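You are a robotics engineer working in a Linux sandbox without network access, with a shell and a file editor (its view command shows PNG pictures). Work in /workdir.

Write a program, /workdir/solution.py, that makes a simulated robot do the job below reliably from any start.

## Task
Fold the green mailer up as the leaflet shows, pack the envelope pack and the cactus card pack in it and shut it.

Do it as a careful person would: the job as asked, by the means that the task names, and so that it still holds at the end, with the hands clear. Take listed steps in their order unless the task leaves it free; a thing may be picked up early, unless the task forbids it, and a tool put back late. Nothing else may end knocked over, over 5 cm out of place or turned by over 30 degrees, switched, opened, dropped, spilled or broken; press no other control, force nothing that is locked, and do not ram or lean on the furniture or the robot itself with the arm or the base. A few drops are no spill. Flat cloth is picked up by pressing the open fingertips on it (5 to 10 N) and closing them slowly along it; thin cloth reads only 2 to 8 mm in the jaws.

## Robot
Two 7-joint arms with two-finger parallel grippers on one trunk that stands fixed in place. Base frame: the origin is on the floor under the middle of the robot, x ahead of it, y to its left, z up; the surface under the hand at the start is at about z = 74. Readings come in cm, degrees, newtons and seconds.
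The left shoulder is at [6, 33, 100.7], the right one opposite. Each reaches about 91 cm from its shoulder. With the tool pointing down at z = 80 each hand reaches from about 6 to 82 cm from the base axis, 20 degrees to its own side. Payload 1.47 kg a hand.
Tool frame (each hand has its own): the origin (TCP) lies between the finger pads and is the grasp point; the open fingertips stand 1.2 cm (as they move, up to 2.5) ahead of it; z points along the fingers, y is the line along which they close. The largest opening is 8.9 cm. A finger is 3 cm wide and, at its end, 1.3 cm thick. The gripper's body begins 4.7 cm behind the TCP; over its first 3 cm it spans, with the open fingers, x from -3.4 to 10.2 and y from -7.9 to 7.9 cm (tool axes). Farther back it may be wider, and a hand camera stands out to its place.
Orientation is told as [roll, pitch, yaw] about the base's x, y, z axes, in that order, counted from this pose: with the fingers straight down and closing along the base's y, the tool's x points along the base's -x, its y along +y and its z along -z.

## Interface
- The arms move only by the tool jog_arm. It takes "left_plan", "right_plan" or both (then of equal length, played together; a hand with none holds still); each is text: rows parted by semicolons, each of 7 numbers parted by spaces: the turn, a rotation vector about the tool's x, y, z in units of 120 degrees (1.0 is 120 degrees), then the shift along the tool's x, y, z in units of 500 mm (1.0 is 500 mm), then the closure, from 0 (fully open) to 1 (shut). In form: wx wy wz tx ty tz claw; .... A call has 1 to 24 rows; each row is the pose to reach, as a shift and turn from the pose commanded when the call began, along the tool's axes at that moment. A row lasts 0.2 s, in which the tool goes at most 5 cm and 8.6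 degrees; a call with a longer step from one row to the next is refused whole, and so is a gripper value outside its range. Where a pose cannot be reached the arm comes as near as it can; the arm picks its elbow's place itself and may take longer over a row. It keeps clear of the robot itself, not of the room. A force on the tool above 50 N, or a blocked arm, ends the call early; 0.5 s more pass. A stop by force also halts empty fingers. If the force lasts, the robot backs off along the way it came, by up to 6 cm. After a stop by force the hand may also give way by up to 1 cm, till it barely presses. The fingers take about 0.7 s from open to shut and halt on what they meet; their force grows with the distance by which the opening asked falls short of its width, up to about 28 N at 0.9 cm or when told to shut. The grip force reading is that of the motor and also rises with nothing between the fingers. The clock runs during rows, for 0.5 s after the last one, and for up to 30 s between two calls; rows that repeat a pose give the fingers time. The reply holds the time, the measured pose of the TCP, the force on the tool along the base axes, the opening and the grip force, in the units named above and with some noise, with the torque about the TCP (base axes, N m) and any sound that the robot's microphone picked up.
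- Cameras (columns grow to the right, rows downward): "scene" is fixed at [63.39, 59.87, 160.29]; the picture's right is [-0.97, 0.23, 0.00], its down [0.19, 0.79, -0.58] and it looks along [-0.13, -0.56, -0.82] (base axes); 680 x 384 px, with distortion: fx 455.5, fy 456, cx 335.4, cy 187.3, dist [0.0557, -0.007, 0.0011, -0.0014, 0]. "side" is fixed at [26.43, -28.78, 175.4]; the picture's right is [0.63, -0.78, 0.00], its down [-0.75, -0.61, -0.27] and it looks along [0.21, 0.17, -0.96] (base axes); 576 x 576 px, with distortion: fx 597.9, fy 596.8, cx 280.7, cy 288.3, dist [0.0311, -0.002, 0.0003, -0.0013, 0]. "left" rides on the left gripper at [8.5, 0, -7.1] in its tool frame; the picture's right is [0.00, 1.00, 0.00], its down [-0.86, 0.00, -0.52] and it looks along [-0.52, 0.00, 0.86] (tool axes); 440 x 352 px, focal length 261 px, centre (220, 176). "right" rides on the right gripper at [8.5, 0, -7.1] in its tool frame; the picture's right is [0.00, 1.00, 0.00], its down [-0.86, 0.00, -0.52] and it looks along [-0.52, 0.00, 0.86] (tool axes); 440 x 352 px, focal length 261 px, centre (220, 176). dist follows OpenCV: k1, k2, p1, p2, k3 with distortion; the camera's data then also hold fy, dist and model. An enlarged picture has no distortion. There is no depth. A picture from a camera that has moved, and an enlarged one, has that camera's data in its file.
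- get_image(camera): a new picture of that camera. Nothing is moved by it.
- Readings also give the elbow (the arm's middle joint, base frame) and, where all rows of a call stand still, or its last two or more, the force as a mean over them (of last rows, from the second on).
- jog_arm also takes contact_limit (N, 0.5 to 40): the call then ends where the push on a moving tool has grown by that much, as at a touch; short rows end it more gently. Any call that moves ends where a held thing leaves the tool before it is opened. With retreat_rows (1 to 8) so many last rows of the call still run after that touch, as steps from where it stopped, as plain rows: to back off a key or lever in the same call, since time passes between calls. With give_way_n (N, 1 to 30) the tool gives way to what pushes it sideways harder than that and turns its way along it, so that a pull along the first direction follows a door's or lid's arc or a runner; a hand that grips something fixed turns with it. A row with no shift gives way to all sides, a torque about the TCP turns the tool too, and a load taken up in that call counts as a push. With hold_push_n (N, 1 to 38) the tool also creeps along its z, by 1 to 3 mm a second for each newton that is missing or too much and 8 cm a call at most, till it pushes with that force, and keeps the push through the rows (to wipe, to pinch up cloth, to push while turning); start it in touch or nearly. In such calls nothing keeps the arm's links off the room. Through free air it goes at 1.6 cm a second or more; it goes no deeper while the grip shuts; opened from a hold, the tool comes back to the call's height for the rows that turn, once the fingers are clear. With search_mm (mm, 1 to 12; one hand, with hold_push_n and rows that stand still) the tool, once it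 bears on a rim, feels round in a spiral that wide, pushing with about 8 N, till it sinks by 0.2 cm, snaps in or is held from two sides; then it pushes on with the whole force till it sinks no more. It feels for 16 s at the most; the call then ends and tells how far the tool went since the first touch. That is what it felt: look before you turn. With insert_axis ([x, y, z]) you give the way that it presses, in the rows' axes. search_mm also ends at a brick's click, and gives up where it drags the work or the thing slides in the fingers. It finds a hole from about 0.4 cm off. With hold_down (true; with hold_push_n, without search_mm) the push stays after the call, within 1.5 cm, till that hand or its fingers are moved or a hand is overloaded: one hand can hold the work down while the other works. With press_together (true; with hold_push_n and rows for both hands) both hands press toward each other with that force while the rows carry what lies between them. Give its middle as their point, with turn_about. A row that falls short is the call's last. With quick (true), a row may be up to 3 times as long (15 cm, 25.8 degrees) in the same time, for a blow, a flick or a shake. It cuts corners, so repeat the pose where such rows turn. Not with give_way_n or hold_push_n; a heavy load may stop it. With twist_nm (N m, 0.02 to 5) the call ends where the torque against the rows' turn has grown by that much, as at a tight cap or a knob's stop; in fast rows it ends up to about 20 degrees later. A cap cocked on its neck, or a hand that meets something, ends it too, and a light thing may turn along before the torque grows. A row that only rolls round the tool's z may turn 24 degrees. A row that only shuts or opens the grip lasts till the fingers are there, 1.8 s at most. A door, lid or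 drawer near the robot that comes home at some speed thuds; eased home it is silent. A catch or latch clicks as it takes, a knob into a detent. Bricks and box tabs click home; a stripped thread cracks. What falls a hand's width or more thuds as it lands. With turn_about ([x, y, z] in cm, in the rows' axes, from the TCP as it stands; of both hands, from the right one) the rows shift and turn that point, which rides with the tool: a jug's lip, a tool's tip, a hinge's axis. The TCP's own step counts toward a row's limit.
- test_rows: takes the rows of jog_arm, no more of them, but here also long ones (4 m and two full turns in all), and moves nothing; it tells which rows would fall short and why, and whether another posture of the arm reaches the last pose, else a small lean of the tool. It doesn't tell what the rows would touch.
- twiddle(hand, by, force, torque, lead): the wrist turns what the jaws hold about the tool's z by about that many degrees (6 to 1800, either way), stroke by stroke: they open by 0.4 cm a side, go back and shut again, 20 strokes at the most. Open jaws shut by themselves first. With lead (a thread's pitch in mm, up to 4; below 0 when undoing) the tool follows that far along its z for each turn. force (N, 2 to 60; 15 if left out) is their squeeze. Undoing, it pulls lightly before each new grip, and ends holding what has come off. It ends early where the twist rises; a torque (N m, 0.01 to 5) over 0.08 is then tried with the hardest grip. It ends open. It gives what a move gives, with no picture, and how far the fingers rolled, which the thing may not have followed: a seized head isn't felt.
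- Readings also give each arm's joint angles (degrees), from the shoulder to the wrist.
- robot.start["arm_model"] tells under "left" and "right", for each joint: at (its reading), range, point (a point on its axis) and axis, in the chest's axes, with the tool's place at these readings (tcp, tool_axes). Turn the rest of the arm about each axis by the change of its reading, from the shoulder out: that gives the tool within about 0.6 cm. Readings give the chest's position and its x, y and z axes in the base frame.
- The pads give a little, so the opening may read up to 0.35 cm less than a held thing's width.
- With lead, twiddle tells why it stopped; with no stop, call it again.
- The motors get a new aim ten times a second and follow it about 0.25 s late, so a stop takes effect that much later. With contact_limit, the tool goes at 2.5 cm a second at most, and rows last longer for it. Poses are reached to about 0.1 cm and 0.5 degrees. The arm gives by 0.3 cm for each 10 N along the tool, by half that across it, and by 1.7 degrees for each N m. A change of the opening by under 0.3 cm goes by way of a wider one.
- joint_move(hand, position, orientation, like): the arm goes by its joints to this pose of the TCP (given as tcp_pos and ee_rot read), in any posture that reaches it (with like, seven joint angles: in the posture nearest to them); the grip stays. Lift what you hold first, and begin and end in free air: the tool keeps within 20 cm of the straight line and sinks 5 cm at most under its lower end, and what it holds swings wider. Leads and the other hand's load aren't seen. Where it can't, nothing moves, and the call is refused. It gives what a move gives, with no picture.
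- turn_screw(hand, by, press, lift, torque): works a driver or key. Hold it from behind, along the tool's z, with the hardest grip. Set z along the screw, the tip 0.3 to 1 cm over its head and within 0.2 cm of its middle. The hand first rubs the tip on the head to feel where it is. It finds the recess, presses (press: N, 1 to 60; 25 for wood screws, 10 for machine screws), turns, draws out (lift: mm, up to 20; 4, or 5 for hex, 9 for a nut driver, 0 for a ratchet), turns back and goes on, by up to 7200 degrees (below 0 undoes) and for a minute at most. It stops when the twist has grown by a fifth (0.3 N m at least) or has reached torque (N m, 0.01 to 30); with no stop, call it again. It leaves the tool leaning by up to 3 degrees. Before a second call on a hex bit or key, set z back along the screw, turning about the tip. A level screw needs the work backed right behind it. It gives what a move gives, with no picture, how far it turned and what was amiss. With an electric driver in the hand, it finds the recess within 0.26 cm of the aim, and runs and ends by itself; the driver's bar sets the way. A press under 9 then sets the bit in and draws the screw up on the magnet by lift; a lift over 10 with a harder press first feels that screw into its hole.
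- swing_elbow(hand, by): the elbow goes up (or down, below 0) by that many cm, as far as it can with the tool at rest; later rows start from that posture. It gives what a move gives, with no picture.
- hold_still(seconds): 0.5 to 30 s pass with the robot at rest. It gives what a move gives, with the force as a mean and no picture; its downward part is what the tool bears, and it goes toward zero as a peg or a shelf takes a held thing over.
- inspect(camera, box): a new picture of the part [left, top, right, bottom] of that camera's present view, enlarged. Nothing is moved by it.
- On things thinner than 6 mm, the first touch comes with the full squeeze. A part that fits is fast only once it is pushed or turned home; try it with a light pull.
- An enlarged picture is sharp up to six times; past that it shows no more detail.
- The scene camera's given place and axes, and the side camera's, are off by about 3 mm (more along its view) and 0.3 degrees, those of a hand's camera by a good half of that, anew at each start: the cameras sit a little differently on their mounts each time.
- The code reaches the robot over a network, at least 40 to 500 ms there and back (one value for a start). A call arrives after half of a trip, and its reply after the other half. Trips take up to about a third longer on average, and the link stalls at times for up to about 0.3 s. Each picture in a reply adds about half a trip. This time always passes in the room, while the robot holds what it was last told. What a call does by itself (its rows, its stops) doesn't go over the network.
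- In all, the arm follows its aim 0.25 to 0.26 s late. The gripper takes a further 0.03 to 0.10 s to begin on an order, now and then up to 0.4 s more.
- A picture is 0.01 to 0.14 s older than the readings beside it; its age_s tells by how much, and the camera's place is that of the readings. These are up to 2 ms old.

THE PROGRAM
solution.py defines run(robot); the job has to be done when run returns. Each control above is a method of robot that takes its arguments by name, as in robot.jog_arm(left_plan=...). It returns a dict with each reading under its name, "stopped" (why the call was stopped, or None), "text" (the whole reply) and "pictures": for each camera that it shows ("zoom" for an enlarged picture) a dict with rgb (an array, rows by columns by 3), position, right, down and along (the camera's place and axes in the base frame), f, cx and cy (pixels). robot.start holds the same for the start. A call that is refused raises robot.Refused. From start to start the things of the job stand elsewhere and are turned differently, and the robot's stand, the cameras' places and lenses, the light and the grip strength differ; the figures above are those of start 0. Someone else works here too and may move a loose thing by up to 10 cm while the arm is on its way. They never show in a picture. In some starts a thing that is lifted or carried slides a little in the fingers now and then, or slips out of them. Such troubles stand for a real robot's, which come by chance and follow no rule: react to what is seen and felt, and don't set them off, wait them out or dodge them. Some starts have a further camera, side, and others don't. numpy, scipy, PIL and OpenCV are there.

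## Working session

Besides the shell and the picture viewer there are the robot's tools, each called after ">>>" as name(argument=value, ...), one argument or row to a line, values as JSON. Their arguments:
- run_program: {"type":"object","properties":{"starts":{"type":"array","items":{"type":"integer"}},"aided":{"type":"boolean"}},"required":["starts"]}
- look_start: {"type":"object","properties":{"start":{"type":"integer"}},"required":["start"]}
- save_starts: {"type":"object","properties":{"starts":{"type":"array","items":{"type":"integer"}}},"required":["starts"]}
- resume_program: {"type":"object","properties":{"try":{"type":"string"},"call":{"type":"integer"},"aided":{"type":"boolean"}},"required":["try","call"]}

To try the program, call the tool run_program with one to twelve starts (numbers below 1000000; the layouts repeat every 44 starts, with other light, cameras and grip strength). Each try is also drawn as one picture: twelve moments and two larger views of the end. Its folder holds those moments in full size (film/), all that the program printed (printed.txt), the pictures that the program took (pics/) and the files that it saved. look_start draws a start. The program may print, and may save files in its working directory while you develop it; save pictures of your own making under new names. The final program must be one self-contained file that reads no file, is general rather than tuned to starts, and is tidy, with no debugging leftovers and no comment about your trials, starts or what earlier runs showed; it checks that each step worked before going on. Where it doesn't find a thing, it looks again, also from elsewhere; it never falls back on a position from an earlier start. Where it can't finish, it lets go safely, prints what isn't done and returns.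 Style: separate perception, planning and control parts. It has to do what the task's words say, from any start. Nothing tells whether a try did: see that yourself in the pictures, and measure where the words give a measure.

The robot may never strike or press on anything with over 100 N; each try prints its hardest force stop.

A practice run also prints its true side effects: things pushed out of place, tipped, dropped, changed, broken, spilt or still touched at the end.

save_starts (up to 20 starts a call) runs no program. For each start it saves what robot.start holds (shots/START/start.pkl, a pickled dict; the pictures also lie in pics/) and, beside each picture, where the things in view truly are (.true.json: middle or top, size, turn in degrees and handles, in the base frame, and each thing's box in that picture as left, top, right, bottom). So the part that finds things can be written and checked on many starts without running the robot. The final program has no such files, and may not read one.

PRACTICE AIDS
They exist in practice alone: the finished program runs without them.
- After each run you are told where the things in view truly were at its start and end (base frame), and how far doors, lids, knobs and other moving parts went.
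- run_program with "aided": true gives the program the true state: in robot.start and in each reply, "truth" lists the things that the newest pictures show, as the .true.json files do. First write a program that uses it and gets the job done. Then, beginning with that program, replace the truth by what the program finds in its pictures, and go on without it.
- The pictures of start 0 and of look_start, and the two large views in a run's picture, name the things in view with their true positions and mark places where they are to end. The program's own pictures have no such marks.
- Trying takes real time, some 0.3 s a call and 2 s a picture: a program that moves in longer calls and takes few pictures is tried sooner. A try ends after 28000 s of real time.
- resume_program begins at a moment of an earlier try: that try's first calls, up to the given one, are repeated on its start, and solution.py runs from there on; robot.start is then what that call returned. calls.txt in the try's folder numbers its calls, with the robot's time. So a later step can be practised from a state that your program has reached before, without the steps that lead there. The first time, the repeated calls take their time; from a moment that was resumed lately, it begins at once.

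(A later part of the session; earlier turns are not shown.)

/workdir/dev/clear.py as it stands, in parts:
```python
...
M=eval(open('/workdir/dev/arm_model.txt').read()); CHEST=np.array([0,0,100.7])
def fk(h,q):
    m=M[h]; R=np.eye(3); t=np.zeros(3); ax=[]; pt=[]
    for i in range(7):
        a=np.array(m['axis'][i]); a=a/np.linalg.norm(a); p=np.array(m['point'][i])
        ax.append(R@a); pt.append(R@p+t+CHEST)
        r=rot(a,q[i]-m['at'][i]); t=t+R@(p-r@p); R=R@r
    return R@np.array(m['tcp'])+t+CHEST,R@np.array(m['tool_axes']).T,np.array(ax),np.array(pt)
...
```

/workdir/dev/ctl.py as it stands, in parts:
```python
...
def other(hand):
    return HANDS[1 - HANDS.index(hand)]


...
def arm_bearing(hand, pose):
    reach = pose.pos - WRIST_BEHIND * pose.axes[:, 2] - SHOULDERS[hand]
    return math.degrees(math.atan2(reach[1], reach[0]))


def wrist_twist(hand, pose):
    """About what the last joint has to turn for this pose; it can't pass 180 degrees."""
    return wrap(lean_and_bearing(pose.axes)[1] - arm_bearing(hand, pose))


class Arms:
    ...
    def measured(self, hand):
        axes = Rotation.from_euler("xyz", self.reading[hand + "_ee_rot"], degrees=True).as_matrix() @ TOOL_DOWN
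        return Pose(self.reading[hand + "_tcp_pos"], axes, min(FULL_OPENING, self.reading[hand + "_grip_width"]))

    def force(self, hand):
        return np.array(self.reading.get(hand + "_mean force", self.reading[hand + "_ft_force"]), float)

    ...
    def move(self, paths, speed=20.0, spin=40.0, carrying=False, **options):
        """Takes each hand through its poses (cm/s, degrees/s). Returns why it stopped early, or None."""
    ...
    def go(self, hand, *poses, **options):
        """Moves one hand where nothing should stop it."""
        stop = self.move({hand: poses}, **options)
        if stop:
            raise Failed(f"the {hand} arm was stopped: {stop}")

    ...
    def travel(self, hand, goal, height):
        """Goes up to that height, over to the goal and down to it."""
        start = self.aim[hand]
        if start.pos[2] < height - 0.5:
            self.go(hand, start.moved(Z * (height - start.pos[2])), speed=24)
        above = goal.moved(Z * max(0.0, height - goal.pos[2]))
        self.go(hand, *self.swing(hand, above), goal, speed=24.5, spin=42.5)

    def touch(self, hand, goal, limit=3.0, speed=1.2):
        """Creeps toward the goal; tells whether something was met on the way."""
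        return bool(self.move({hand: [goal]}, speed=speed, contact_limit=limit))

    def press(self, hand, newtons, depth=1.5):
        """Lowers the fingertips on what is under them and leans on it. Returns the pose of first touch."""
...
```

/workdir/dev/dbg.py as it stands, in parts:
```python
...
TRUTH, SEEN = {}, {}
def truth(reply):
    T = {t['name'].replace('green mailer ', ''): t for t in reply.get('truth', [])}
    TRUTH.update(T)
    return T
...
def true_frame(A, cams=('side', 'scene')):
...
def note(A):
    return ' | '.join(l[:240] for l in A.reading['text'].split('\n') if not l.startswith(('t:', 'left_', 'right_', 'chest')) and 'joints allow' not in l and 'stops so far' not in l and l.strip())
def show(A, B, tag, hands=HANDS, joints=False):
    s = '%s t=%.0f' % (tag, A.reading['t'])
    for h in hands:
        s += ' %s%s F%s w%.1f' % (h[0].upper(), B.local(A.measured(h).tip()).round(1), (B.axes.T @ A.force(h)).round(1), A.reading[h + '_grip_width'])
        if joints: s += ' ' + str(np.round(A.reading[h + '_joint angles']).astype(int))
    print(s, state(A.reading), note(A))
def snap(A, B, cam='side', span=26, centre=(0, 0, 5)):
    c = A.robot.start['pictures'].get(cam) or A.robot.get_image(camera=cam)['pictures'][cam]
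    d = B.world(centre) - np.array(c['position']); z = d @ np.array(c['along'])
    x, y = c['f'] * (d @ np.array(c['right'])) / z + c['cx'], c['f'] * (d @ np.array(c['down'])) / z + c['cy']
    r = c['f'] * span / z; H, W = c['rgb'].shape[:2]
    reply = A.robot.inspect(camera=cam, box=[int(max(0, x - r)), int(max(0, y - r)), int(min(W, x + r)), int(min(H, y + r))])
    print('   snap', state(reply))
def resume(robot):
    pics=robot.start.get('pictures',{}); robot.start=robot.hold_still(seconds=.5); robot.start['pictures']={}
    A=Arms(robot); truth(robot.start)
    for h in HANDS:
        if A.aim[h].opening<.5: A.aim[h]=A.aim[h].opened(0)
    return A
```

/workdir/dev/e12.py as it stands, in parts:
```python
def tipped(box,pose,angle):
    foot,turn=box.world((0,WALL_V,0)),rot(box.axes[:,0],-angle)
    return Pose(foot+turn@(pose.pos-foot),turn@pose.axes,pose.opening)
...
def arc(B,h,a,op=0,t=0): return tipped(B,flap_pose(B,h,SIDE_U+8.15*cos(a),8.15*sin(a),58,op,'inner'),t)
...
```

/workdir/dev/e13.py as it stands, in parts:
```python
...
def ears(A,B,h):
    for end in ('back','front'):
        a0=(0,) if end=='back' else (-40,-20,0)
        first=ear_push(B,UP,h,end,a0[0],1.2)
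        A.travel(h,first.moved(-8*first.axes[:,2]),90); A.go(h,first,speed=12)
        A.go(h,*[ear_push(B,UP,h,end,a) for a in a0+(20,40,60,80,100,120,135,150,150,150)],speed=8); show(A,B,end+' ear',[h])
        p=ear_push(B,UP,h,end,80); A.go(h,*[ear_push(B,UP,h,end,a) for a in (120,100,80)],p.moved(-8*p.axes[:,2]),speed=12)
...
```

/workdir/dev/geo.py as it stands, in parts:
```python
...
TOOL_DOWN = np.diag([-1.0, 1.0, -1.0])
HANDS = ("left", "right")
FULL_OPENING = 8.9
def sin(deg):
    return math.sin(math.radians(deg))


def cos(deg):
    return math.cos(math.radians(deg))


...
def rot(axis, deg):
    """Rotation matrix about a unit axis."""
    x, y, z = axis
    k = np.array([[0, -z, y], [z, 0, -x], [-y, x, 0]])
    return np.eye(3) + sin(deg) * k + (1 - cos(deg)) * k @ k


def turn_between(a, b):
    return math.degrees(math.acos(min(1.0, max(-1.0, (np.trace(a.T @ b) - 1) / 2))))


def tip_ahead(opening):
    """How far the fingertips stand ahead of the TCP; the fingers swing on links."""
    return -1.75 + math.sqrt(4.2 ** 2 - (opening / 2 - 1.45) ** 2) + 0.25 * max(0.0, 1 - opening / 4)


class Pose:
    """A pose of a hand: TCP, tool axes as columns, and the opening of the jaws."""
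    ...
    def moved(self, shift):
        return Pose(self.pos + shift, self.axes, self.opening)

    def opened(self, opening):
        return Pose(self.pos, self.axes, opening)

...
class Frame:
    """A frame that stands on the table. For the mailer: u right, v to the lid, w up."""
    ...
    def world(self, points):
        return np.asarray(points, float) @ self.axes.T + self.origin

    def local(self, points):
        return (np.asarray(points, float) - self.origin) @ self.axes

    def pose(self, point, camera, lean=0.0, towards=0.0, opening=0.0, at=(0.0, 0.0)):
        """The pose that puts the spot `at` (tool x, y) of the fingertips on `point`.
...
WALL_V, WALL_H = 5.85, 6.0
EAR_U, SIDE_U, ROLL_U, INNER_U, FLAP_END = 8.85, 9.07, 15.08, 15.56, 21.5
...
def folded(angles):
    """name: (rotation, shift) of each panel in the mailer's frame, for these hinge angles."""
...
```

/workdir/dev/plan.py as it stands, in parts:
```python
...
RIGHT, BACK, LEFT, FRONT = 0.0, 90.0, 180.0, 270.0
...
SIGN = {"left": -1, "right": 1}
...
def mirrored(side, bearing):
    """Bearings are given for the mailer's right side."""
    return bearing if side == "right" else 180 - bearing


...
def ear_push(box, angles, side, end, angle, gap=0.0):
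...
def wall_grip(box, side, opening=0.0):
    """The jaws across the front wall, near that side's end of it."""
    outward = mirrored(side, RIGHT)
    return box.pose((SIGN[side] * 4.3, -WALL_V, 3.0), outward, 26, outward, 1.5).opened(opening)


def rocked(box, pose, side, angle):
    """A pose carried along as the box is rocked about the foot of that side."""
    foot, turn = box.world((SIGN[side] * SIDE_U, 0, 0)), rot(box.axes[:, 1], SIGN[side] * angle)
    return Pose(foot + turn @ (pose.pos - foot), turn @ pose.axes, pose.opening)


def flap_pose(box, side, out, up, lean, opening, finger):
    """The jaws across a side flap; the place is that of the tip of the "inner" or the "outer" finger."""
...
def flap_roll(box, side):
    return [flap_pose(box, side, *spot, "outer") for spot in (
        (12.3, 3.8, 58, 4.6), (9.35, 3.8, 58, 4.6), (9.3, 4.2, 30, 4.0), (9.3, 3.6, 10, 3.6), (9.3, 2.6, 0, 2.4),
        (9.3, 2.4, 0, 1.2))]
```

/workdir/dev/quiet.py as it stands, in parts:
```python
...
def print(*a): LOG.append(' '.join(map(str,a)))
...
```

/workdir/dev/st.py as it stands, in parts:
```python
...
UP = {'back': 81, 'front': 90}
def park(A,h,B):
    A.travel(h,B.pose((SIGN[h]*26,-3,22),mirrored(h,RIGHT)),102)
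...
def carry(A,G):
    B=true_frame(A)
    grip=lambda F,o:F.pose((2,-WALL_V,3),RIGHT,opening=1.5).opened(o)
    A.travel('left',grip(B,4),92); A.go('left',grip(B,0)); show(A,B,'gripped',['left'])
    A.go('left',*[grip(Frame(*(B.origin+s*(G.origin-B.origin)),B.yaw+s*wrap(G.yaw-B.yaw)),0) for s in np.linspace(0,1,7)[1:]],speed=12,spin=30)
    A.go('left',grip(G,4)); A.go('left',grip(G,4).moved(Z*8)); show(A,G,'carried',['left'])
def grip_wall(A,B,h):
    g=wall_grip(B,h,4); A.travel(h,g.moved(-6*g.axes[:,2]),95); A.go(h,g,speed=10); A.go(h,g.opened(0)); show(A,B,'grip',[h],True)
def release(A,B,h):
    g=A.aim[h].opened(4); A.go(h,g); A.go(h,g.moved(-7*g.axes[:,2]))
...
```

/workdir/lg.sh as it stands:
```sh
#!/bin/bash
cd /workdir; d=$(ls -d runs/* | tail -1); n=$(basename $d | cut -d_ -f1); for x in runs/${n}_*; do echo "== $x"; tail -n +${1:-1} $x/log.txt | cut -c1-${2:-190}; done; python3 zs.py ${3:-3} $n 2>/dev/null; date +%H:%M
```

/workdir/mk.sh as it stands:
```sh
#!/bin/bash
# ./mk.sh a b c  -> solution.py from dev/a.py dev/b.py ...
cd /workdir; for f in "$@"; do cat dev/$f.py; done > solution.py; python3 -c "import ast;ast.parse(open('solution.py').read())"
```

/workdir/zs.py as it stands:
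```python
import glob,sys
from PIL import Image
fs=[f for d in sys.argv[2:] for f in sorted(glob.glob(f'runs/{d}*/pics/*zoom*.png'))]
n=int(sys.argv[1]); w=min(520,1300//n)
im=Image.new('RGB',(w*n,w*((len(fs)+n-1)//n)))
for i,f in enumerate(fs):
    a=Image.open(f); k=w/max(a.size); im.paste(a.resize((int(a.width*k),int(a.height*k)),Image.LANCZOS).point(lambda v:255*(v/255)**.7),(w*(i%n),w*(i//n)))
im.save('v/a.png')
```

```bash
cd /workdir && ./lg.sh 1 400 2
```

```text
== runs/035_start10
hold t=142 L[9.6 1.7 0.4] F[-4.  -0.2 13.6] w8.9 [ 73  35 -50 125  31  39 -87] [40.0, 15.1, 74.1] 0.0 0 fw=29 bw=75 lid=-6  
arc141 t=146 R[-5.9 -3.8  2.5] F[ 0.3 -3.4  2.4] w0.0 rfe=-2 lfe=-2 fw=139  
arc161 t=148 R[-6.1 -3.2  1.8] F[ 0.5 -4.5  7.7] w0.0 lfe=-26 rfe=-26 fw=150  right hand out of reach, approached as far as the arm can: row 5 (row 5: the arm would meet the other arm; short by 0.4 cm and 1.0 degrees)
held t=174 L[9.8 1.8 0.4] F[-1.6  0.4 12.4] w8.9 R[-5.9 -3.1  1.7] F[ 0.5 -2.7  5.6] w0.0 lfe=-34 rfe=-34 fw=152  
back t=176 R[ -6.2 -14.4   4.1] F[-0.2 -0.5 -0.4] w0.0 rfe=-17 lfe=-17 fw=91  
gripped t=187 L[ 1.9 -5.9  3.1] F[0.2 0.1 0.1] w0.2  
carried t=193 L[ 1.9 -6.2 11.2] F[-0.6  0.6 -0.5] w4.0 [39.0, 19.0, 74.1] -90.0 0 bw=74  
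grip t=206 R[ 4.4 -5.9  3.1] F[-0.   0.1  0. ] w0.2 [-92 -24 150 126  72  24  89]  
back ear t=213 L[-6.5  3.6  3.3] F[-0.3 -0.   0.2] w0.0 lbe=143 bw=69  
front ear t=222 L[-6.6 -3.1  3. ] F[-0.1  0.5  0.1] w0.0 lfe=149 lbe=74  
free t=229 lfe=77  
grip t=235 L[-4.2 -5.9  3.1] F[-0.3  0.  -0. ] w0.2 [ 111   45 -104  162   79   72   34]  
back ear t=243 R[6.9 3.6 3.3] F[ 0.6 -0.1 -0.1] w0.0 rbe=140  
front ear t=253 R[ 6.7 -3.   3.1] F[ 0.2  0.3 -0.2] w0.0 rfe=147 rbe=72  
ears t=256 rfe=76  
   snap 
tipped t=265 L[-4.2 -1.7  9.3] F[-0.2 -0.2 -0.5] w0.2 R[25.  -3.2  2.4] F[-0.2  1.9  6.4] w0.0 [40.1, 19.0, 77.6] -90.0 37 bw=63  
under t=267 R[18.2 -3.2  2.2] F[ 5.1 -0.   0.1] w0.0 [40.2, 19.3, 77.6] -90.0 36  
under t=268 R[17.8 -1.2  5.2] F[1.9 1.1 0.7] w0.0 riw=12 rwt=12 row=6  
down t=270 L[-4.2 -5.8  3.2] F[-0.3  0.5  4.5] w0.2 R[16.7 -3.1  3.3] F[ 0.8  0.5 -1.8] w0.0 [39.2, 19.0, 74.2] -90.0 1 riw=10 fw=87 row=24 rfe=78  
ear t=282 L[-9.8  3.3  3.7] F[-0.1  0.  -0.1] w0.2 [ 88  64 -91 137  68  81 117] [38.2, 19.4, 74.2] -95.0 0 riw=0 lbe=76 rwt=1 row=34 rfe=86  
upright t=283 L[-10.9   2.9   2.8] F[ 0.7 -0.5  2.2] w0.2 lbe=60 rbe=75 bw=82  
pressed t=287 L[-11.    3.    2.6] F[-0.8 -1.4  6.8] w0.2 [38.0, 19.5, 74.1] -97.0 0  
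up t=289 L[-10.9   2.8   2.6] F[-0.4 -0.5  6.5] w0.2 R[10.1 -3.3  5.5] F[ 3.1 -0.   0.6] w4.6 rwt=12 rfe=90 row=90 riw=9 rbe=90  
flap t=290 L[-10.9   2.8   2.5] F[-1.4  2.3  5.3] w0.2 R[ 8.3 -3.3  5.6] F[ 3.3 -1.3  1.3] w4.7 [37.9, 19.9, 74.1] -99.0 0 lbe=64 rwt=37 rfe=93 riw=11  
flap t=293 L[-10.8   2.8   2.4] F[-0.8  0.8  5.8] w0.2 R[ 7.6 -3.   5.3] F[1.  0.7 1.8] w4.0 rwt=75 rfe=90 riw=21 rbe=92  
flap t=295 L[-10.8   2.8   2.4] F[-0.3 -0.4  6.4] w0.2 R[ 7.7 -3.   3.9] F[-0.8  0.3  1.2] w3.6 riw=60 row=89 rbe=90  
go:225 < roll:642 < run:659 < run:670 Failed('the right arm was stopped: out of reach') || right hand out of reach, approached as far as the arm can: row 2 (row 2: the arm would meet the other arm; short by 0.7 cm and 6.0 degrees)
09:40
```

View /workdir/runs/035_start10/film/11_296s.png

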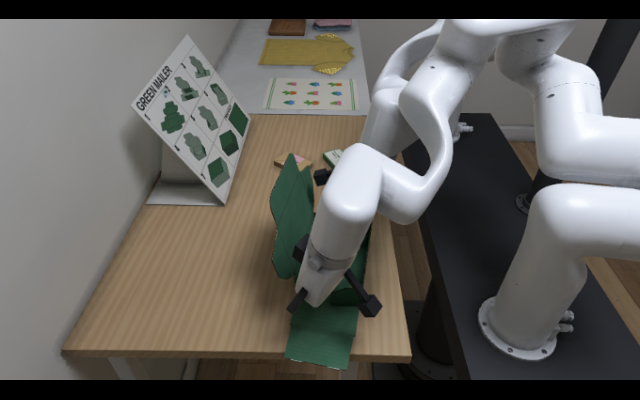

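```bash
cd /workdir
cat dev/arm_model.txt | tr -d ' ' | cut -c1-1500; sed -n 70,120p dev/clear.py; tail -22 runs/035_start10/calls.txt | tr '\n' ';'
```

```text
{'left':{'at':[44.61,-9.13,-16.14,118.41,-2.68,70.39,-150.41],'range':[[-175.0,175.0],[-116.0,118.0],[-175.0,175.0],[-3.0,181.0],[-175.0,175.0],[-95.0,178.0],[-175.0,175.0]],'point':[[6.0,33.0,0.0],[6.0,33.0,0.0],[2.69,36.27,28.93],[7.26,33.81,29.73],[37.76,16.92,25.52],[37.76,16.92,25.52],[44.37,13.17,15.82]],'axis':[[0.0,0.0,-1.0],[0.7023,0.7119,0.0],[0.113,-0.1115,-0.9873],[0.4792,0.8766,-0.0441],[-0.8193,0.4648,0.3357],[0.4934,0.8698,-0.0001],[0.0002,0.0001,1.0]],'slides':[False,False,False,False,False,False,False],'tcp':[44.37,13.17,0.84],'tool_axes':[[-1.0,-0.0005,0.0002],[-0.0005,1.0,-0.0001],[-0.0002,-0.0001,-1.0]]},'right':{'at':[82.08,-25.95,-51.24,126.14,-21.04,71.99,-139.41],'range':[[-175.0,175.0],[-116.0,118.0],[-175.0,175.0],[-3.0,181.0],[-175.0,175.0],[-95.0,178.0],[-175.0,175.0]],'point':[[6.0,-33.0,0.0],[6.0,-33.0,0.0],[4.23,-45.7,26.35],[8.69,-43.34,27.78],[36.93,-22.79,24.08],[36.93,-22.79,24.08],[42.7,-17.84,14.38]],'axis':[[0.0,0.0,1.0],[-0.9905,0.1379,0.0],[-0.0603,-0.4335,0.8991],[-0.5234,0.7807,0.3413],[0.722,0.6191,-0.309],[-0.651,0.7591,-0.0002],[0.0003,0.0,-1.0]],'slides':[False,False,False,False,False,False,False],'tcp':[42.71,-17.84,-0.6],'tool_axes':[[-1.0,-0.0004,-0.0003],[-0.0004,1.0,0.0],[0.0003,0.0,-1.0]]}}
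        J=np.vstack([np.cross(ax,p-pt).T/30,ax.T])
        Jp=J.T@np.linalg.inv(J@J.T+1e-3*np.eye(6))
        mid=np.array(M[h]['at'])*[1,0,0,1,0,1,0]; 
        push=-np.sign(q-(lo+hi)/2)*np.maximum(0,25-np.minimum(q-lo,hi-q))*.1
        push[2]-=.005*q[2]
        dq=np.degrees(Jp@e)+(np.eye(7)-Jp@J)@push
        q=np.clip(q+dq*min(1,10/max(1e-9,np.abs(dq).max())),lo,hi)
    p,R,_,_=fk(h,q)
    return q,np.linalg.norm(p-pose.pos),turn_between(R,pose.axes)
def draw(items,eye=(-.5,-1,.8),centre=(0,0,6),s=11,size=(520,440)):
    """items: list of (polygon, colour)"""
    d=np.array(eye,float); d/=np.linalg.norm(d); r=np.cross(Z,d) if abs(d[2])<.999 else X; r/=np.linalg.norm(r); u=np.cross(d,r)
    im=np.full((size[1],size[0],3),235,np.uint8); zb=np.full(im.shape[:2],-1e9); yy,xx=np.mgrid[:size[1],:size[0]]
    for P,col in items:
        P=np.asarray(P,float)-centre; q=np.c_[size[0]/2+s*P@r,size[1]/2-s*P@u]; z=P@d
        m=np.zeros(im.shape[:2],np.uint8); cv2.fillPoly(m,[np.round(q).astype(np.int32)],1); cv2.polylines(m,[np.round(q).astype(np.int32)],True,2)
        k=np.linalg.lstsq(np.c_[q,np.ones(len(q))],z,rcond=1e-3)[0]; zz=np.clip(k[0]*xx+k[1]*yy+k[2],z.min(),z.max())
        w=(m>0)&(zz>zb-.05); n=np.cross(P[1]-P[0],P[2]-P[1]); n/=np.linalg.norm(n)+1e-9
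        im[w]=np.array(col)*(.6+.4*abs(n@np.array([.3,-.5,.81]))); im[w&(m==2)]=0; zb[w]=zz[w]
    return im
def items_of(angles,*poses):
    it=[(P,(90,190,90)) for P in outlines(angles).values()]
    for k,pose in enumerate(poses):
        for lo,hi in hand_boxes(pose.opening).values():
            c=corners(lo,hi)@pose.axes.T+pose.pos
            for f in ((0,1,3,2),(4,5,7,6),(0,1,5,4),(2,3,7,6),(0,2,6,4),(1,3,7,5)): it.append((c[list(f)],((230,170,150),(150,170,230))[k%2]))
    return it
129 265.0 s jog_arm;130 266.6 s jog_arm;131 267.7 s jog_arm;132 270.1 s jog_arm;133 272.8 s jog_arm;134 274.0 s jog_arm;135 275.1 s jog_arm;136 275.1 s get_image;137 276.1 s jog_arm;138 279.1 s jog_arm;139 280.4 s jog_arm;140 281.6 s jog_arm;141 283.1 s jog_arm;142 284.3 s jog_arm;143 285.5 s jog_arm;144 286.6 s jog_arm;145 286.7 s get_image;146 289.4 s jog_arm;147 290.5 s jog_arm;148 293.3 s jog_arm;149 294.8 s jog_arm;150 295.7 s jog_arm;
```

```bash
cd /workdir && sed -n 76,82p runs/035_start10/calls.txt; cat > dev/e14.py <<'E'
def elbow_up(A,h):
    before=np.round(A.reading[h+'_joint angles']); t=A.reading['t']
    A.reading=A.robot.swing_elbow(hand=h,by=20); print('  elbow',h,before,np.round(A.reading[h+'_joint angles']),A.reading[h+'_elbow'],'%.1fs'%(A.reading['t']-t),note(A))
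def ear_grip(B,h,bw,ear,opening):
    turn,shift=folded({'back':90,h+' back ear':ear})[h+' back ear']
    out=mirrored(h,270+90-ear)
    return tipped(B,B.pose(turn[:,:2]@(SIGN[h]*(EAR_U+3.8),WALL_V+2.4)+shift,out,12,out,1.0),90-bw).opened(opening)
def ear_hold(A,B,h):
    p=ear_grip(B,h,70,74,4)
    A.travel(h,p.moved(-5*p.axes[:,2]),92); elbow_up(A,h); A.go(h,p,speed=8); A.go(h,p.opened(0)); show(A,B,'ear',[h],True)
    A.go(h,*[ear_grip(B,h,a,74,0) for a in (78,86)],speed=4); show(A,B,'upright',[h])
    A.press(h,8); show(A,B,'pressed',[h])
def under(B,h,r,below,rock):
    o=other(h); p=B.local(rocked(B,B.pose((SIGN[h]*(SIDE_U+r),0,-below),0,opening=0).moved(-tip_ahead(0)*Z),o,rock).pos)
    return flap_pose(B,h,SIGN[h]*p[0],p[2],58,0,'inner')
def flap(A,B,h):
    o=other(h); g=A.aim[o]; free=g.moved(Z*.3); R=25
    A.travel(h,flap_pose(B,h,25,9,58,0,'inner'),92); elbow_up(A,h)
    A.go(o,*[rocked(B,free,o,a) for a in (0,8,16,R)],speed=5,spin=20); show(A,B,'rocked')
    A.go(h,under(B,h,14.5,2.2,R),under(B,h,8.15,2.2,R),speed=10); show(A,B,'under',[h])
    A.move({o:[rocked(B,free,o,a) for a in (16,8,0)]+[g],h:[flap_pose(B,h,u,w,58,0,'inner') for u,w in ((15.6,8.6),(15.2,7.4),(14.4,6.2),(14.4,6.2))]},speed=5,spin=20); show(A,B,'down')
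    A.go(h,*[arc(B,h,*s) for s in ((55,.5),(70,2),(83,3.6),(95,4.6))],speed=6); show(A,B,'up')
    for p in flap_roll(B,h)[1:]:
        A.go(h,p,speed=6,spin=30); show(A,B,'flap',[h])
        if np.linalg.norm(A.force(h))>8: break
    else:
        A.go(h,flap_pose(B,h,9.05,2.4,0,0.5,'outer').opened(0)); show(A,B,'pinch',joints=True)
def run(robot):
    A=resume(robot)
    A.go('left',A.aim['left'].moved(Z*12))
    A.travel('right',Frame(35,-30,74,0).pose((0,0,22),270),96)
    carry(A,Frame(45,13,74,-90))
    B=true_frame(A); park(A,'left',B); elbow_up(A,'left')
    grip_wall(A,B,'right'); B=true_frame(A); ears(A,B,'left'); ear_hold(A,B,'left')
    release(A,B,'right'); UP.update(back=88); ears(A,B,'right'); show(A,B,'ears',[]); B=true_frame(A)
    flap(A,B,'right')
    release(A,B,'left'); park(A,'left',B); B=true_frame(A); show(A,B,'free'); snap(A,B,'scene',span=14)
    flap(A,B,'left')
    release(A,B,'left'); park(A,'left',B); release(A,B,'right'); park(A,'right',B); show(A,B,'end',[]); snap(A,B,'scene',span=14); snap(A,B,span=14)
E
sed -i '/^def run/,$d' dev/e13.py; ./mk.sh geo ctl plan dbg st walls e12 e13 e14 quiet; grep -n "hold_still" runs/035_start10/calls.txt
```

```text
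76 173.5 s hold_still
77 175.7 s jog_arm
78 177.0 s jog_arm
79 179.1 s jog_arm
80 181.2 s jog_arm
81 181.3 s get_image
82 182.2 s jog_arm
60:60 123.1 s hold_still
64:64 127.4 s hold_still
76:76 173.5 s hold_still
```

>>> resume_program(
  try="035_start10",
  call=77,
  aided=true,
)

```text
start 10: the program ran to its end; ended at 316 s after 87 calls; force stops 0; side effects: mailer right inner is still touched; picture: runs/036_start10/film.png
truly, at the start (base frame, cm): green mailer middle [43.7, 13.9, 74.1], turned -79.0 degrees; envelope pack middle [49.0, -15.3, 74.8], turned -35.0 degrees; green mailer inside top [44.1, 14.0, 74.2], turned -79.0 degrees; cactus card pack middle [37.1, -19.8, 74.9], turned -63.0 degrees; mailer leaflet middle [73.9, -19.0, 87.3], turned -90.0 degrees; green mailer front wall middle [35.1, 12.1, 74.1], turned to 0.0 degrees (shut 90.0, open 0.0); green mailer right inner wall middle [47.4, -4.3, 74.1], turned to 0.0 degrees (shut 90.0, open 0.0); green mailer left front ear middle [32.9, 23.4, 74.1], turned to -0.0 degrees (shut 90.0, open 0.0); green mailer right front ear middle [37.5, 0.9, 74.1], turned to -0.0 degrees (shut 90.0, open 0.0); green mailer left outer wall middle [41.3, 25.7, 74.1], turned to -0.0 degrees (shut 90.0, open 0.0); green mailer right outer wall middle [46.1, 2.0, 74.1], turned to -0.0 degrees (shut 90.0, open 0.0); green mailer right wall top middle [46.8, -1.1, 74.1], turned to 0.0 degrees (shut 90.0, open 0.0); green mailer back wall middle [52.4, 15.6, 74.1], turned to -0.0 degrees (shut 90.0, open 0.0); green mailer left wall top middle [40.6, 28.9, 74.1], turned to 0.0 degrees (shut 90.0, open 0.0); green mailer left back ear middle [49.9, 26.8, 74.1], turned to 0.0 degrees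 (shut 90.0, open 0.0); green mailer left inner wall middle [40.0, 32.0, 74.1], turned to 0.0 degrees (shut 90.0, open 0.0)
truly, at the end (base frame, cm): green mailer middle [42.9, 13.9, 74.1], turned -78.0 degrees; envelope pack middle [49.0, -15.3, 74.8], turned -35.0 degrees; green mailer inside top [43.3, 13.9, 74.2], turned -78.0 degrees; cactus card pack middle [37.1, -19.8, 74.9], turned -63.0 degrees; green mailer right front ear middle [38.6, 1.3, 76.9], turned to -15.1 degrees (shut 90.0, open 0.0); green mailer right inner wall middle [45.4, 2.3, 75.3], turned to 6.5 degrees (shut 90.0, open 0.0); green mailer right outer wall middle [45.4, 2.0, 74.1], turned to -0.0 degrees (shut 90.0, open 0.0); green mailer right back ear middle [48.9, 6.1, 77.6], turned to 90.8 degrees (shut 90.0, open 0.0); green mailer right wall top middle [46.0, -0.7, 74.2], turned to 154.2 degrees (shut 90.0, open 0.0); green mailer front wall middle [36.9, 12.6, 77.0], turned to 84.0 degrees (shut 90.0, open 0.0); green mailer left front ear middle [37.4, 22.3, 77.2], turned to 77.1 degrees (shut 90.0, open 0.0); green mailer left back ear middle [45.2, 24.2, 77.6], turned to 72.8 degrees (shut 90.0, open 0.0); green mailer left lid wing middle [50.6, 26.2, 85.2], turned to 0.1 degrees (shut 90.0, open 0.0); green mailer right lid wing middle [53.1, 6.3, 86.0], turned to 57.7 degrees (shut 90.0, open 0.0); green mailer back wall middle [49.5, 15.3, 77.0], turned to 72.7 degrees (shut 90.0, open 0.0); green mailer left outer wall middle [40.4, 25.7, 74.4], turned to 6.5 degrees (shut 90.0, open 0.0)
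truly, parts that move: green mailer front wall turns from 90 (shut) to 0 (open) degrees: 0 at the start, 0 to 85.4 on the way, 85.4 at the end; green mailer right inner wall turns from 90 (shut) to 0 (open) degrees: 0 at the start, 0 to 0 on the way, 0 at the end; green mailer left front ear turns from 90 (shut) to 0 (open) degrees: -0 at the start, -0 to -0 on the way, -0 at the end; green mailer right front ear turns from 90 (shut) to 0 (open) degrees: -0 at the start, -0 to -0 on the way, -0 at the end; green mailer left outer wall turns from 90 (shut) to 0 (open) degrees: -0 at the start, -0 to -0 on the way, -0 at the end; green mailer right outer wall turns from 90 (shut) to 0 (open) degrees: -0 at the start, -0 to -0 on the way, -0 at the end; green mailer right wall top turns from 90 (shut) to 0 (open) degrees: 0 at the start, 0 to 0 on the way, 0 at the end; green mailer back wall turns from 90 (shut) to 0 (open) degrees: -0 at the start, -0 to -0 on the way, -0 at the end
go:225 < travel:289 < park:486 < run:687 < run:697 Failed('the left arm was stopped: out of reach') || left hand out of reach, approached as far as the arm can: row 1 (row 1: the arm would meet the other arm; short by 2.1 cm and 0.0 degrees)
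```

```bash
cd /workdir && ./lg.sh 1 300 3
```

```text
== runs/036_start10
gripped t=186 L[ 1.9 -5.7  3.2] F[ 0.2 -0.3  0.3] w0.2 [40.0, 15.4, 74.1] 0.0 0 fw=90 rfe=-15 bw=74 lfe=-15 lid=-6  
carried t=193 L[ 2.  -5.9 11.4] F[0.4 0.2 0.2] w4.0 [45.0, 12.9, 74.1] -90.0 0 bw=72  
  elbow left [  93.   50. -121.  131.   42.   83.   43.] [ 132.   25. -146.  134.   15.   68.   67.] [2.55, 24.54, 129.29] 1.4s left hand out of reach, approached as far as the arm can: row 1
grip t=207 R[ 4.4 -5.9  3. ] F[-0.7 -0.2 -0.7] w0.2 [-103  -22  151  127   69   28   81]  
back ear t=214 L[-6.5  3.6  3.4] F[-0.4 -0.2 -0.3] w0.0 lbe=143  
front ear t=223 L[-6.5 -3.   3. ] F[-0.5  0.4  0.2] w0.0 lfe=150 lbe=73 bw=68  
  elbow left [ 83.  49. -85. 120.  53.  76. 137.] [ 57.  15. -48. 123.  19.  56. 162.] [15.16, 25.95, 128.23] 1.5s left hand out of reach, approached as far as the arm can: row 1
ear t=232 L[-9.9  3.2  3.5] F[-0.5  0.   0.1] w0.2 [ 55  21 -45 126  26  50 157] lfe=77  
upright t=234 L[-9.9  2.5  2.7] F[ 0.1  0.  -0.9] w0.2 bw=83  
pressed t=237 L[-9.9  2.6  2.5] F[-0.7 -1.7  6.2] w0.2  
back ear t=247 R[8.4 3.5 3.1] F[22.1 -3.9  4.7] w0.0 [43.9, 15.7, 74.2] -102.0 1 lbe=89 rbe=62 rlw=31  
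front ear t=256 R[ 6.4 -3.   3. ] F[-0.3 -0.  -0.2] w0.0 [45.3, 12.9, 74.1] -90.0 0 lbe=74 fw=85 rbe=29  
ears t=258 rlw=37 lid=-8  
  elbow right [-86.  60.  80. 159.   1.   7.  -9.] [-71.  11.  76. 152.  85.  45. -65.] [13.19, -37.6, 129.45] 2.1s right hand out of reach, approached as far as the arm can: row 1
rocked t=268 L[-10.8   2.1   2.1] F[-0.6  1.2 -0.1] w0.2 R[25.3 -2.9  8.5] F[ 0.3 -0.6  0.1] w0.0 [45.6, 13.3, 77.8] -86.0 24 lbe=70 low=23  
under t=270 R[15.9 -2.9  8.5] F[0.9 0.7 0.1] w0.0 row=2  
down t=272 L[-9.8  2.2  2.5] F[-0.9 -0.9  5.7] w0.2 R[14.7 -3.   5.6] F[ 1.4 -1.6 -0.7] w0.0 [45.6, 12.5, 74.1] -88.0 0 lbe=71 low=6 riw=9 rwt=94 row=5  
up t=274 L[-9.9  2.4  2.6] F[-2.6  0.6  6.2] w0.2 R[10.1 -3.   5.5] F[0.6 0.4 0.9] w4.7 [45.4, 12.9, 74.1] -90.0 0 lbe=74 row=-0 rwt=138 rbe=81  
flap t=275 R[ 8.1 -3.2  5.6] F[ 0.5 -0.6  0.4] w4.7 rbe=86 rwt=147  
flap t=278 R[ 7.7 -2.9  5.2] F[0.1 0.5 0.5] w4.0 [45.1, 13.0, 74.1] -91.0 0 riw=6 rbe=81 rwt=140  
flap t=279 R[ 7.6 -3.   3.9] F[1.  1.8 2.2] w3.6 rbe=84 rwt=144  
flap t=280 R[ 7.8 -2.9  2.8] F[-0.3  0.3  2.7] w2.4 rbe=89 rwt=150  
flap t=282 R[ 8.6 -3.1  2.5] F[-0.6  0.   2. ] w1.3 rwt=152  
pinch t=283 L[-9.7  2.4  2.7] F[-0.7  0.8  6. ] w0.2 [ 60  10 -43 145  24  21 159] R[ 8.6 -3.   2.6] F[-0.1 -0.2  1.5] w0.0 [ 16  58  60  91 115 -63 -86] rbe=91  
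free t=290 L[-25.7   0.9  22.3] F[ 0.5 -0.3 -0.1] w0.0 R[ 8.8 -2.5  2.6] F[ 0.2 -0.2  0.1] w0.0 [43.9, 13.3, 74.1] -84.0 0 rlw=87  
   snap 
  elbow left [  52.  -52. -100.  148.    3.   50.  -30.] [  86.  -12. -130.  144.   46.   68.  -65.] [9.37, 42.58, 128.36] 1.7s left hand out of reach, approached as far as the arm can: row 1
rocked t=298 L[-25.3  -3.2   8.4] F[0.2 0.3 0.1] w0.0 R[10.2 -2.5  2.7] F[-0.2 -0.5  0.8] w0.0 [43.3, 13.1, 74.1] -82.0 0 rlw=58 bw=79  
under t=300 L[-16.   -3.    8.7] F[-0.9 -1.3  0. ] w0.0 rbe=89  
down t=302 L[-14.8  -3.1   5.6] F[ 0.9 -0.4  0.7] w0.0 R[ 8.8 -2.5  2.6] F[-0.7  0.3  1.2] w0.0 [42.9, 14.1, 74.1] -80.0 0 rwt=154 rlw=70  
up t=304 L[-10.   -3.    5.5] F[-0.4 -0.1 -0.2] w4.6 R[ 8.8 -2.5  2.6] F[0.2 0.5 0.2] w0.0  
flap t=305 L[-8.3 -3.1  5.6] F[-0.9 -0.5  0. ] w4.6 lfe=94  
flap t=307 L[-7.6 -2.9  5. ] F[-0.6  0.4  0. ] w4.0 fw=84 bw=74  
flap t=310 L[-7.7 -3.1  3.6] F[-0.   0.5 -0.4] w3.6  
flap t=311 L[-8.2 -3.   2.5] F[-0.7  0.8 -0.7] w2.4  
flap t=312 L[-8.7 -3.2  2.4] F[-0.5 -0.2  0.2] w1.2  
pinch t=313 L[-8.8 -3.   2.5] F[-0.1  0.7 -0.3] w0.2 [ 127   14 -100  159   33   18    4] R[ 8.8 -2.5  2.6] F[-0.1 -0.6  0.5] w0.0 [ 15  58  60  91 115 -63 -86] [42.9, 13.8, 74.2] -78.0 1 lfe=96 row=-3 rwt=156  
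go:225 < travel:289 < park:486 < run:687 < run:697 Failed('the left arm was stopped: out of reach') || left hand out of reach, approached as far as the arm can: row 1 (row 1: the arm would meet the other arm; short by 2.1 cm and 0.0 degrees)
09:48
```

```bash
cd /workdir
cat > /tmp/t1.py <<'E'
exec(open('/workdir/dev/clear.py').read())
for f in ('ctl','plan'): exec(open('/workdir/dev/%s.py'%f).read())
def like(h,p):
    s=-1 if h=='left' else 1
    return np.array([s*arm_bearing(h,p),10,0,120,0,50,-s*wrist_twist(h,p)])
def ik2(h,q,pose,ref,n=40):
    q=np.array(q,float); lo,hi=np.array(M[h]['range']).T
    for _ in range(n):
        p,R,ax,pt=fk(h,q)
        e=np.r_[(pose.pos-p)/30,Rotation.from_matrix(pose.axes@R.T).as_rotvec()]
        J=np.vstack([np.cross(ax,p-pt).T/30,ax.T]); Jp=J.T@np.linalg.inv(J@J.T+1e-4*np.eye(6))
        dq=np.degrees(Jp@e)+(np.eye(7)-Jp@J)@(.3*(ref-q))
        q=np.clip(q+dq*min(1,10/max(1e-9,np.abs(dq).max())),lo,hi)
    p,R,_,pt=fk(h,q); return q,np.linalg.norm(p-pose.pos)+turn_between(R,pose.axes)/5,pt[3]
def fp(box,side,out,up,lean,cam,v,fl):
    sign=SIGN[side]; axes=rot(box.axes[:,1],sign*lean)@box.pose((0,0,0),cam,fl,FRONT).axes
    return Pose(box.world((sign*out,v,up))-2.3*axes[:,2],axes,0)
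if __name__=='__main__':
  for xb,yb in ((45,3),(53,3)):
    B=Frame(xb,yb,74,-90)
    for h in HANDS:
      for cam,v,fl in ((FRONT,0,0),(BACK,-3,10)):
        print(xb,yb,h,cam); q=None
        for s in ((23,9,58),(12,8,58),(8.3,5.6,58),(7.6,5.2,30),(7.7,3.9,10),(8.8,2.5,0)):
            p=fp(B,h,*s,cam,v,fl)
            q,e,el=ik2(h,like(h,p) if q is None else q,p,like(h,p) if q is None else q); print('   ',q.round(),round(e,1),el.round())
E
python3 /tmp/t1.py
```

```text
45 3 left 270.0
    [-29.  15.  10. 134.  55.  71. 123.] 0.0 [ 17.  38. 128.]
    [-20.  14.  18. 139.  69.  60. 124.] 0.0 [ 18.  36. 128.]
    [-17.  18.  21. 138.  74.  54. 121.] 0.0 [ 20.  35. 127.]
    [ -3.   9.  24. 140.  52.  32. 155.] 0.0 [ 15.  31. 129.]
    [ 17.  10.  10. 137.  15.  29. 175.] 3.8 [ 16.  29. 129.]
    [ 36.  13.  -7. 134.   3.  33. 175.] 6.3 [ 16.  27. 128.]
45 3 left 90.0
    [-27.   5.   5. 147.  66.  67. -66.] 0.0 [ 13.  36. 129.]
    [-16.   4.  16. 152.  85.  56. -67.] 0.0 [ 13.  34. 130.]
    [-12.   9.  19. 150.  94.  52. -72.] 0.0 [ 16.  33. 129.]
    [ -1.   1.  29. 150.  77.  21. -41.] 0.0 [ 11.  31. 130.]
    [ 12.   3.  20. 151.  10.  13.  23.] 0.0 [ 12.  30. 130.]
    [ 18.   6.  12. 147. -20.  19.  49.] 0.0 [ 13.  29. 129.]
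45 3 right 270.0
    [-19.  12.   9. 137.  63.  66. 123.] 0.0 [ 17. -36. 128.]
    [-10.  14.  18. 138.  77.  55. 124.] 0.0 [ 18. -33. 128.]
    [ -6.  19.  20. 136.  83.  50. 121.] 0.0 [ 20. -33. 127.]
    [ 10.  12.  18. 136.  53.  28. 161.] 0.0 [ 17. -29. 128.]
    [ 36.  14.  -2. 131.  18.  30. 175.] 4.7 [ 16. -26. 128.]
    [ 59.  19. -24. 127.  13.  36. 175.] 6.1 [ 15. -22. 127.]
45 3 right 90.0
    [-15.   2.   4. 151.  75.  62. -65.] 0.0 [ 12. -34. 130.]
    [ -4.   4.  15. 151.  96.  51. -67.] 0.0 [ 13. -32. 130.]
    [  0.  11.  18. 148. 104.  47. -72.] 0.0 [ 17. -31. 128.]
    [ 14.   6.  24. 145.  79.  14. -35.] 0.0 [ 13. -29. 129.]
    [ 42.   8.  -3. 145.   8.  14.  32.] 0.0 [ 13. -27. 129.]
    [ 50.  11. -11. 140. -11.  21.  49.] 0.0 [ 14. -25. 128.]
53 3 left 270.0
    [-32.  26.  17. 118.  52.  69. 130.] 0.0 [ 22.  41. 125.]
    [-24.  26.  23. 123.  62.  58. 131.] 0.0 [ 22.  38. 125.]
    [-20.  30.  25. 122.  65.  52. 130.] 0.0 [ 24.  37. 124.]
    [ -2.  20.  19. 124.  41.  35. 162.] 0.0 [ 21.  32. 126.]
    [ 22.  21.   1. 121.  16.  36. 175.] 3.0 [ 20.  27. 126.]
    [ 41.  25. -17. 118.  11.  39. 175.] 4.3 [ 20.  23. 125.]
53 3 left 90.0
    [-29.  16.  12. 133.  66.  64. -61.] 0.0 [ 18.  38. 127.]
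    [-20.  16.  20. 137.  80.  53. -61.] 0.0 [ 18.  36. 128.]
    [-16.  20.  22. 135.  86.  48. -65.] 0.0 [ 21.  35. 126.]
    [  1.  12.  22. 137.  62.  21. -33.] 0.0 [ 17.  31. 128.]
    [ 28.  13.  -1. 136.  15.  18.  14.] 0.0 [ 16.  28. 128.]
    [ 39.  16. -12. 134.  -4.  22.  31.] 0.0 [ 17.  26. 127.]
53 3 right 270.0
    [-24.  24.  17. 121.  59.  64. 131.] 0.0 [ 22. -38. 125.]
    [-15.  26.  23. 122.  68.  53. 132.] 0.0 [ 23. -36. 125.]
    [-12.  31.  25. 121.  72.  48. 130.] 0.0 [ 25. -35. 124.]
    [ 10.  23.  14. 120.  43.  33. 166.] 0.0 [ 22. -29. 126.]
    [ 35.  25.  -7. 115.  20.  37. 175.] 3.7 [ 20. -24. 125.]
    [ 54.  31. -26. 110.  19.  43. 175.] 4.4 [ 19. -19. 123.]
53 3 right 90.0
    [-19.  14.  10. 136.  74.  60. -60.] 0.0 [ 18. -36. 128.]
    [ -9.  16.  19. 136.  88.  49. -61.] 0.0 [ 19. -33. 127.]
    [ -5.  22.  21. 133.  95.  44. -66.] 0.0 [ 21. -33. 126.]
    [ 15.  16.  16. 132.  64.  18. -27.] 0.0 [ 18. -28. 128.]
    [ 46.  18. -13. 130.  19.  20.  18.] 0.0 [ 16. -24. 127.]
    [ 56.  22. -22. 127.   5.  25.  31.] 0.0 [ 16. -21. 126.]
```

```bash
cd /workdir && cat > dev/e15.py <<'E'
def fly(A,h,goal,via=(),high=106):
    start=A.aim[h]
    if start.pos[2]<high-3: A.go(h,start.moved(Z*(high-start.pos[2])).opened(start.opening),speed=24.5)
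    first=(list(via)+[goal])[0]; above=first.moved(Z*max(0,high-first.pos[2])); s=SIGN[h]; t=A.reading['t']; q0=np.round(A.reading[h+'_joint angles'])
    like=[s*arm_bearing(h,above),10,0,120,0,55,-s*wrist_twist(h,above)]
    A.reading=A.robot.joint_move(hand=h,position=list(above.pos),orientation=list(Rotation.from_matrix(above.axes@TOOL_DOWN).as_euler('xyz',degrees=True)),like=like)
    A.aim[h]=above.opened(A.aim[h].opening); m=A.measured(h)
    print('  fly',h,q0,np.round(A.reading[h+'_joint angles']),'%.1fs err %.2f %.1f'%(A.reading['t']-t,np.linalg.norm(m.pos-above.pos),turn_between(m.axes,above.axes)),note(A))
    A.go(h,*via,goal,speed=24.5)
def park(A,h,B=None):
    fly(A,h,Frame(34,-SIGN[h]*36,74,0).pose((0,0,30),-SIGN[h]*60,opening=A.aim[h].opening))
def grip_wall(A,B,h):
    g=wall_grip(B,h,4); fly(A,h,g.moved(-6*g.axes[:,2])); A.go(h,g,speed=10); A.go(h,g.opened(0)); show(A,B,'grip',[h],True)
def ears(A,B,h):
    for end in ('back','front'):
        a0=(0,) if end=='back' else (-30,-15,0)
        first=ear_push(B,UP,h,end,a0[0],1.2); near=first.moved(-8*first.axes[:,2])
        fly(A,h,near) if end=='back' else A.travel(h,near,90)
        A.go(h,first,speed=12)
        A.go(h,*[ear_push(B,UP,h,end,a) for a in a0+(20,40,60,80,100,120,135,150,150,150)],speed=8); show(A,B,end+' ear',[h],True)
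        p=ear_push(B,UP,h,end,80); A.go(h,*[ear_push(B,UP,h,end,a) for a in (120,100,80)],p.moved(-8*p.axes[:,2]),speed=12)
def flap_pose(box, side, out, up, lean, opening, finger, v=-2.8):
    sign = SIGN[side]
    axes = rot(box.axes[:, 1], sign * lean) @ box.pose((0, 0, 0), BACK, 7, FRONT).axes
    edge = sign * (opening / 2 if finger == "outer" else -opening / 2 - 0.65)
    return Pose(box.world((sign * out, v, up)) - axes @ (0, edge, tip_ahead(opening)), axes, opening)
def rocked(box, pose, side, angle, foot):
    foot, turn = box.world((SIGN[side] * foot, 0, 0)), rot(box.axes[:, 1], SIGN[side] * angle)
    return Pose(foot + turn @ (pose.pos - foot), turn @ pose.axes, pose.opening)
def at_flap(B,h,r,n,rock,wall,finger,opening=4.2,lean=58):
    a=rock+wall
    return flap_pose(B,h,-SIDE_U+2*SIDE_U*cos(rock)+r*cos(a)-n*sin(a),2*SIDE_U*sin(rock)+r*sin(a)+n*cos(a),lean,opening,finger)
def flap(A,B,h,foot):
    o=other(h); g=A.aim[o]; R=25
    fly(A,h,at_flap(B,h,15.5,-1.5,R,0,'inner'))
    A.go(o,*[rocked(B,g,o,a,foot) for a in (8,16,R)],speed=5,spin=20); show(A,B,'rocked')
    A.go(h,*[at_flap(B,h,r,n,R,0,'inner') for r,n in ((10.3,-1.5),(10,.8),(8.4,3))],speed=8); show(A,B,'tilt',[h])
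    A.go(h,*[at_flap(B,h,r,n,R,0,'inner') for r,n in ((6.4,3.85),(4.6,3.85))],speed=8); show(A,B,'fold',[h])
    A.move({o:[rocked(B,g,o,a,foot) for a in (R,16,8,0)],h:[at_flap(B,h,5,0,a,w,'outer') for a,w in ((R,10),(16,24),(8,38),(0,52))]},speed=6,spin=20); show(A,B,'down')
    A.go(h,*[at_flap(B,h,r,-.1,0,w,'outer',op) for r,w,op in ((4.7,65,4.2),(4.3,78,4.4),(3.9,88,4.6))],speed=6); show(A,B,'up',[h],True)
    for p in flap_roll(B,h)[2:]:
        A.go(h,p,speed=6,spin=30); show(A,B,'flap',[h])
        if np.linalg.norm(A.force(h))>8: break
    else:
        A.go(h,flap_pose(B,h,9.05,2.4,0,0.5,'outer').opened(0)); show(A,B,'pinch',joints=True)
def move_pack(A,name,to,h='right',height=0):
    truth(A.robot.get_image(camera='scene')); t=TRUTH[name]; P=Frame(*t['centre'][:2],74,t['yaw'])
    cam=min((0,180),key=lambda c:max(abs(wrist_twist(h,F.pose((0,0,0),c))) for F in (P,to)))
    g=P.pose((0,0,.35),cam,opening=t['size'][1]); fly(A,h,g.opened(FULL_OPENING).moved(Z*4)); A.go(h,g.opened(FULL_OPENING),speed=8); A.go(h,g.opened(0)); show(A,P,'pack',[h])
    p=to.pose((0,0,.35+height),cam,opening=t['size'][1]).opened(0)
    A.travel(h,p.moved(Z*.7),86); A.touch(h,p.moved(-Z*.5)); show(A,to,'put',[h]); A.go(h,A.aim[h].opened(t['size'][1]+1.6)); A.go(h,A.aim[h].moved(Z*8))
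def ear_hold(A,B,h):
    p=ear_grip(B,h,70,74,4)
    fly(A,h,p.moved(-5*p.axes[:,2])); A.go(h,p,speed=8); A.go(h,p.opened(0))
    A.go(h,*[ear_grip(B,h,a,74,0) for a in (78,87)],speed=4)
    A.press(h,9); show(A,B,'pressed',[h],True)
def run(robot):
    A=resume(robot)
    A.go('left',A.aim['left'].moved(Z*12))
    move_pack(A,'cactus card pack',Frame(37,-29,74,0)); move_pack(A,'envelope pack',Frame(51,-29,74,0)); park(A,'right')
    carry(A,Frame(45,3,74,-90))
    B=true_frame(A); grip_wall(A,B,'left'); B=true_frame(A); ears(A,B,'right'); release(A,B,'left'); park(A,'left')
    B=true_frame(A); grip_wall(A,B,'right'); B=true_frame(A); ears(A,B,'left'); ear_hold(A,B,'left')
    release(A,B,'right'); B=true_frame(A)
    flap(A,B,'right',9.9)
    release(A,B,'left'); B=true_frame(A); show(A,B,'free'); snap(A,B,'scene',span=14)
    flap(A,B,'left',SIDE_U)
    release(A,B,'left'); park(A,'left',B); release(A,B,'right'); park(A,'right',B); show(A,B,'end',[]); snap(A,B,'scene',span=14); snap(A,B,span=14)
E
sed -i '/^def run/,$d' dev/e14.py; ./mk.sh geo ctl plan dbg st walls e12 e13 e14 e15 quiet
```

```text
(no output)
```

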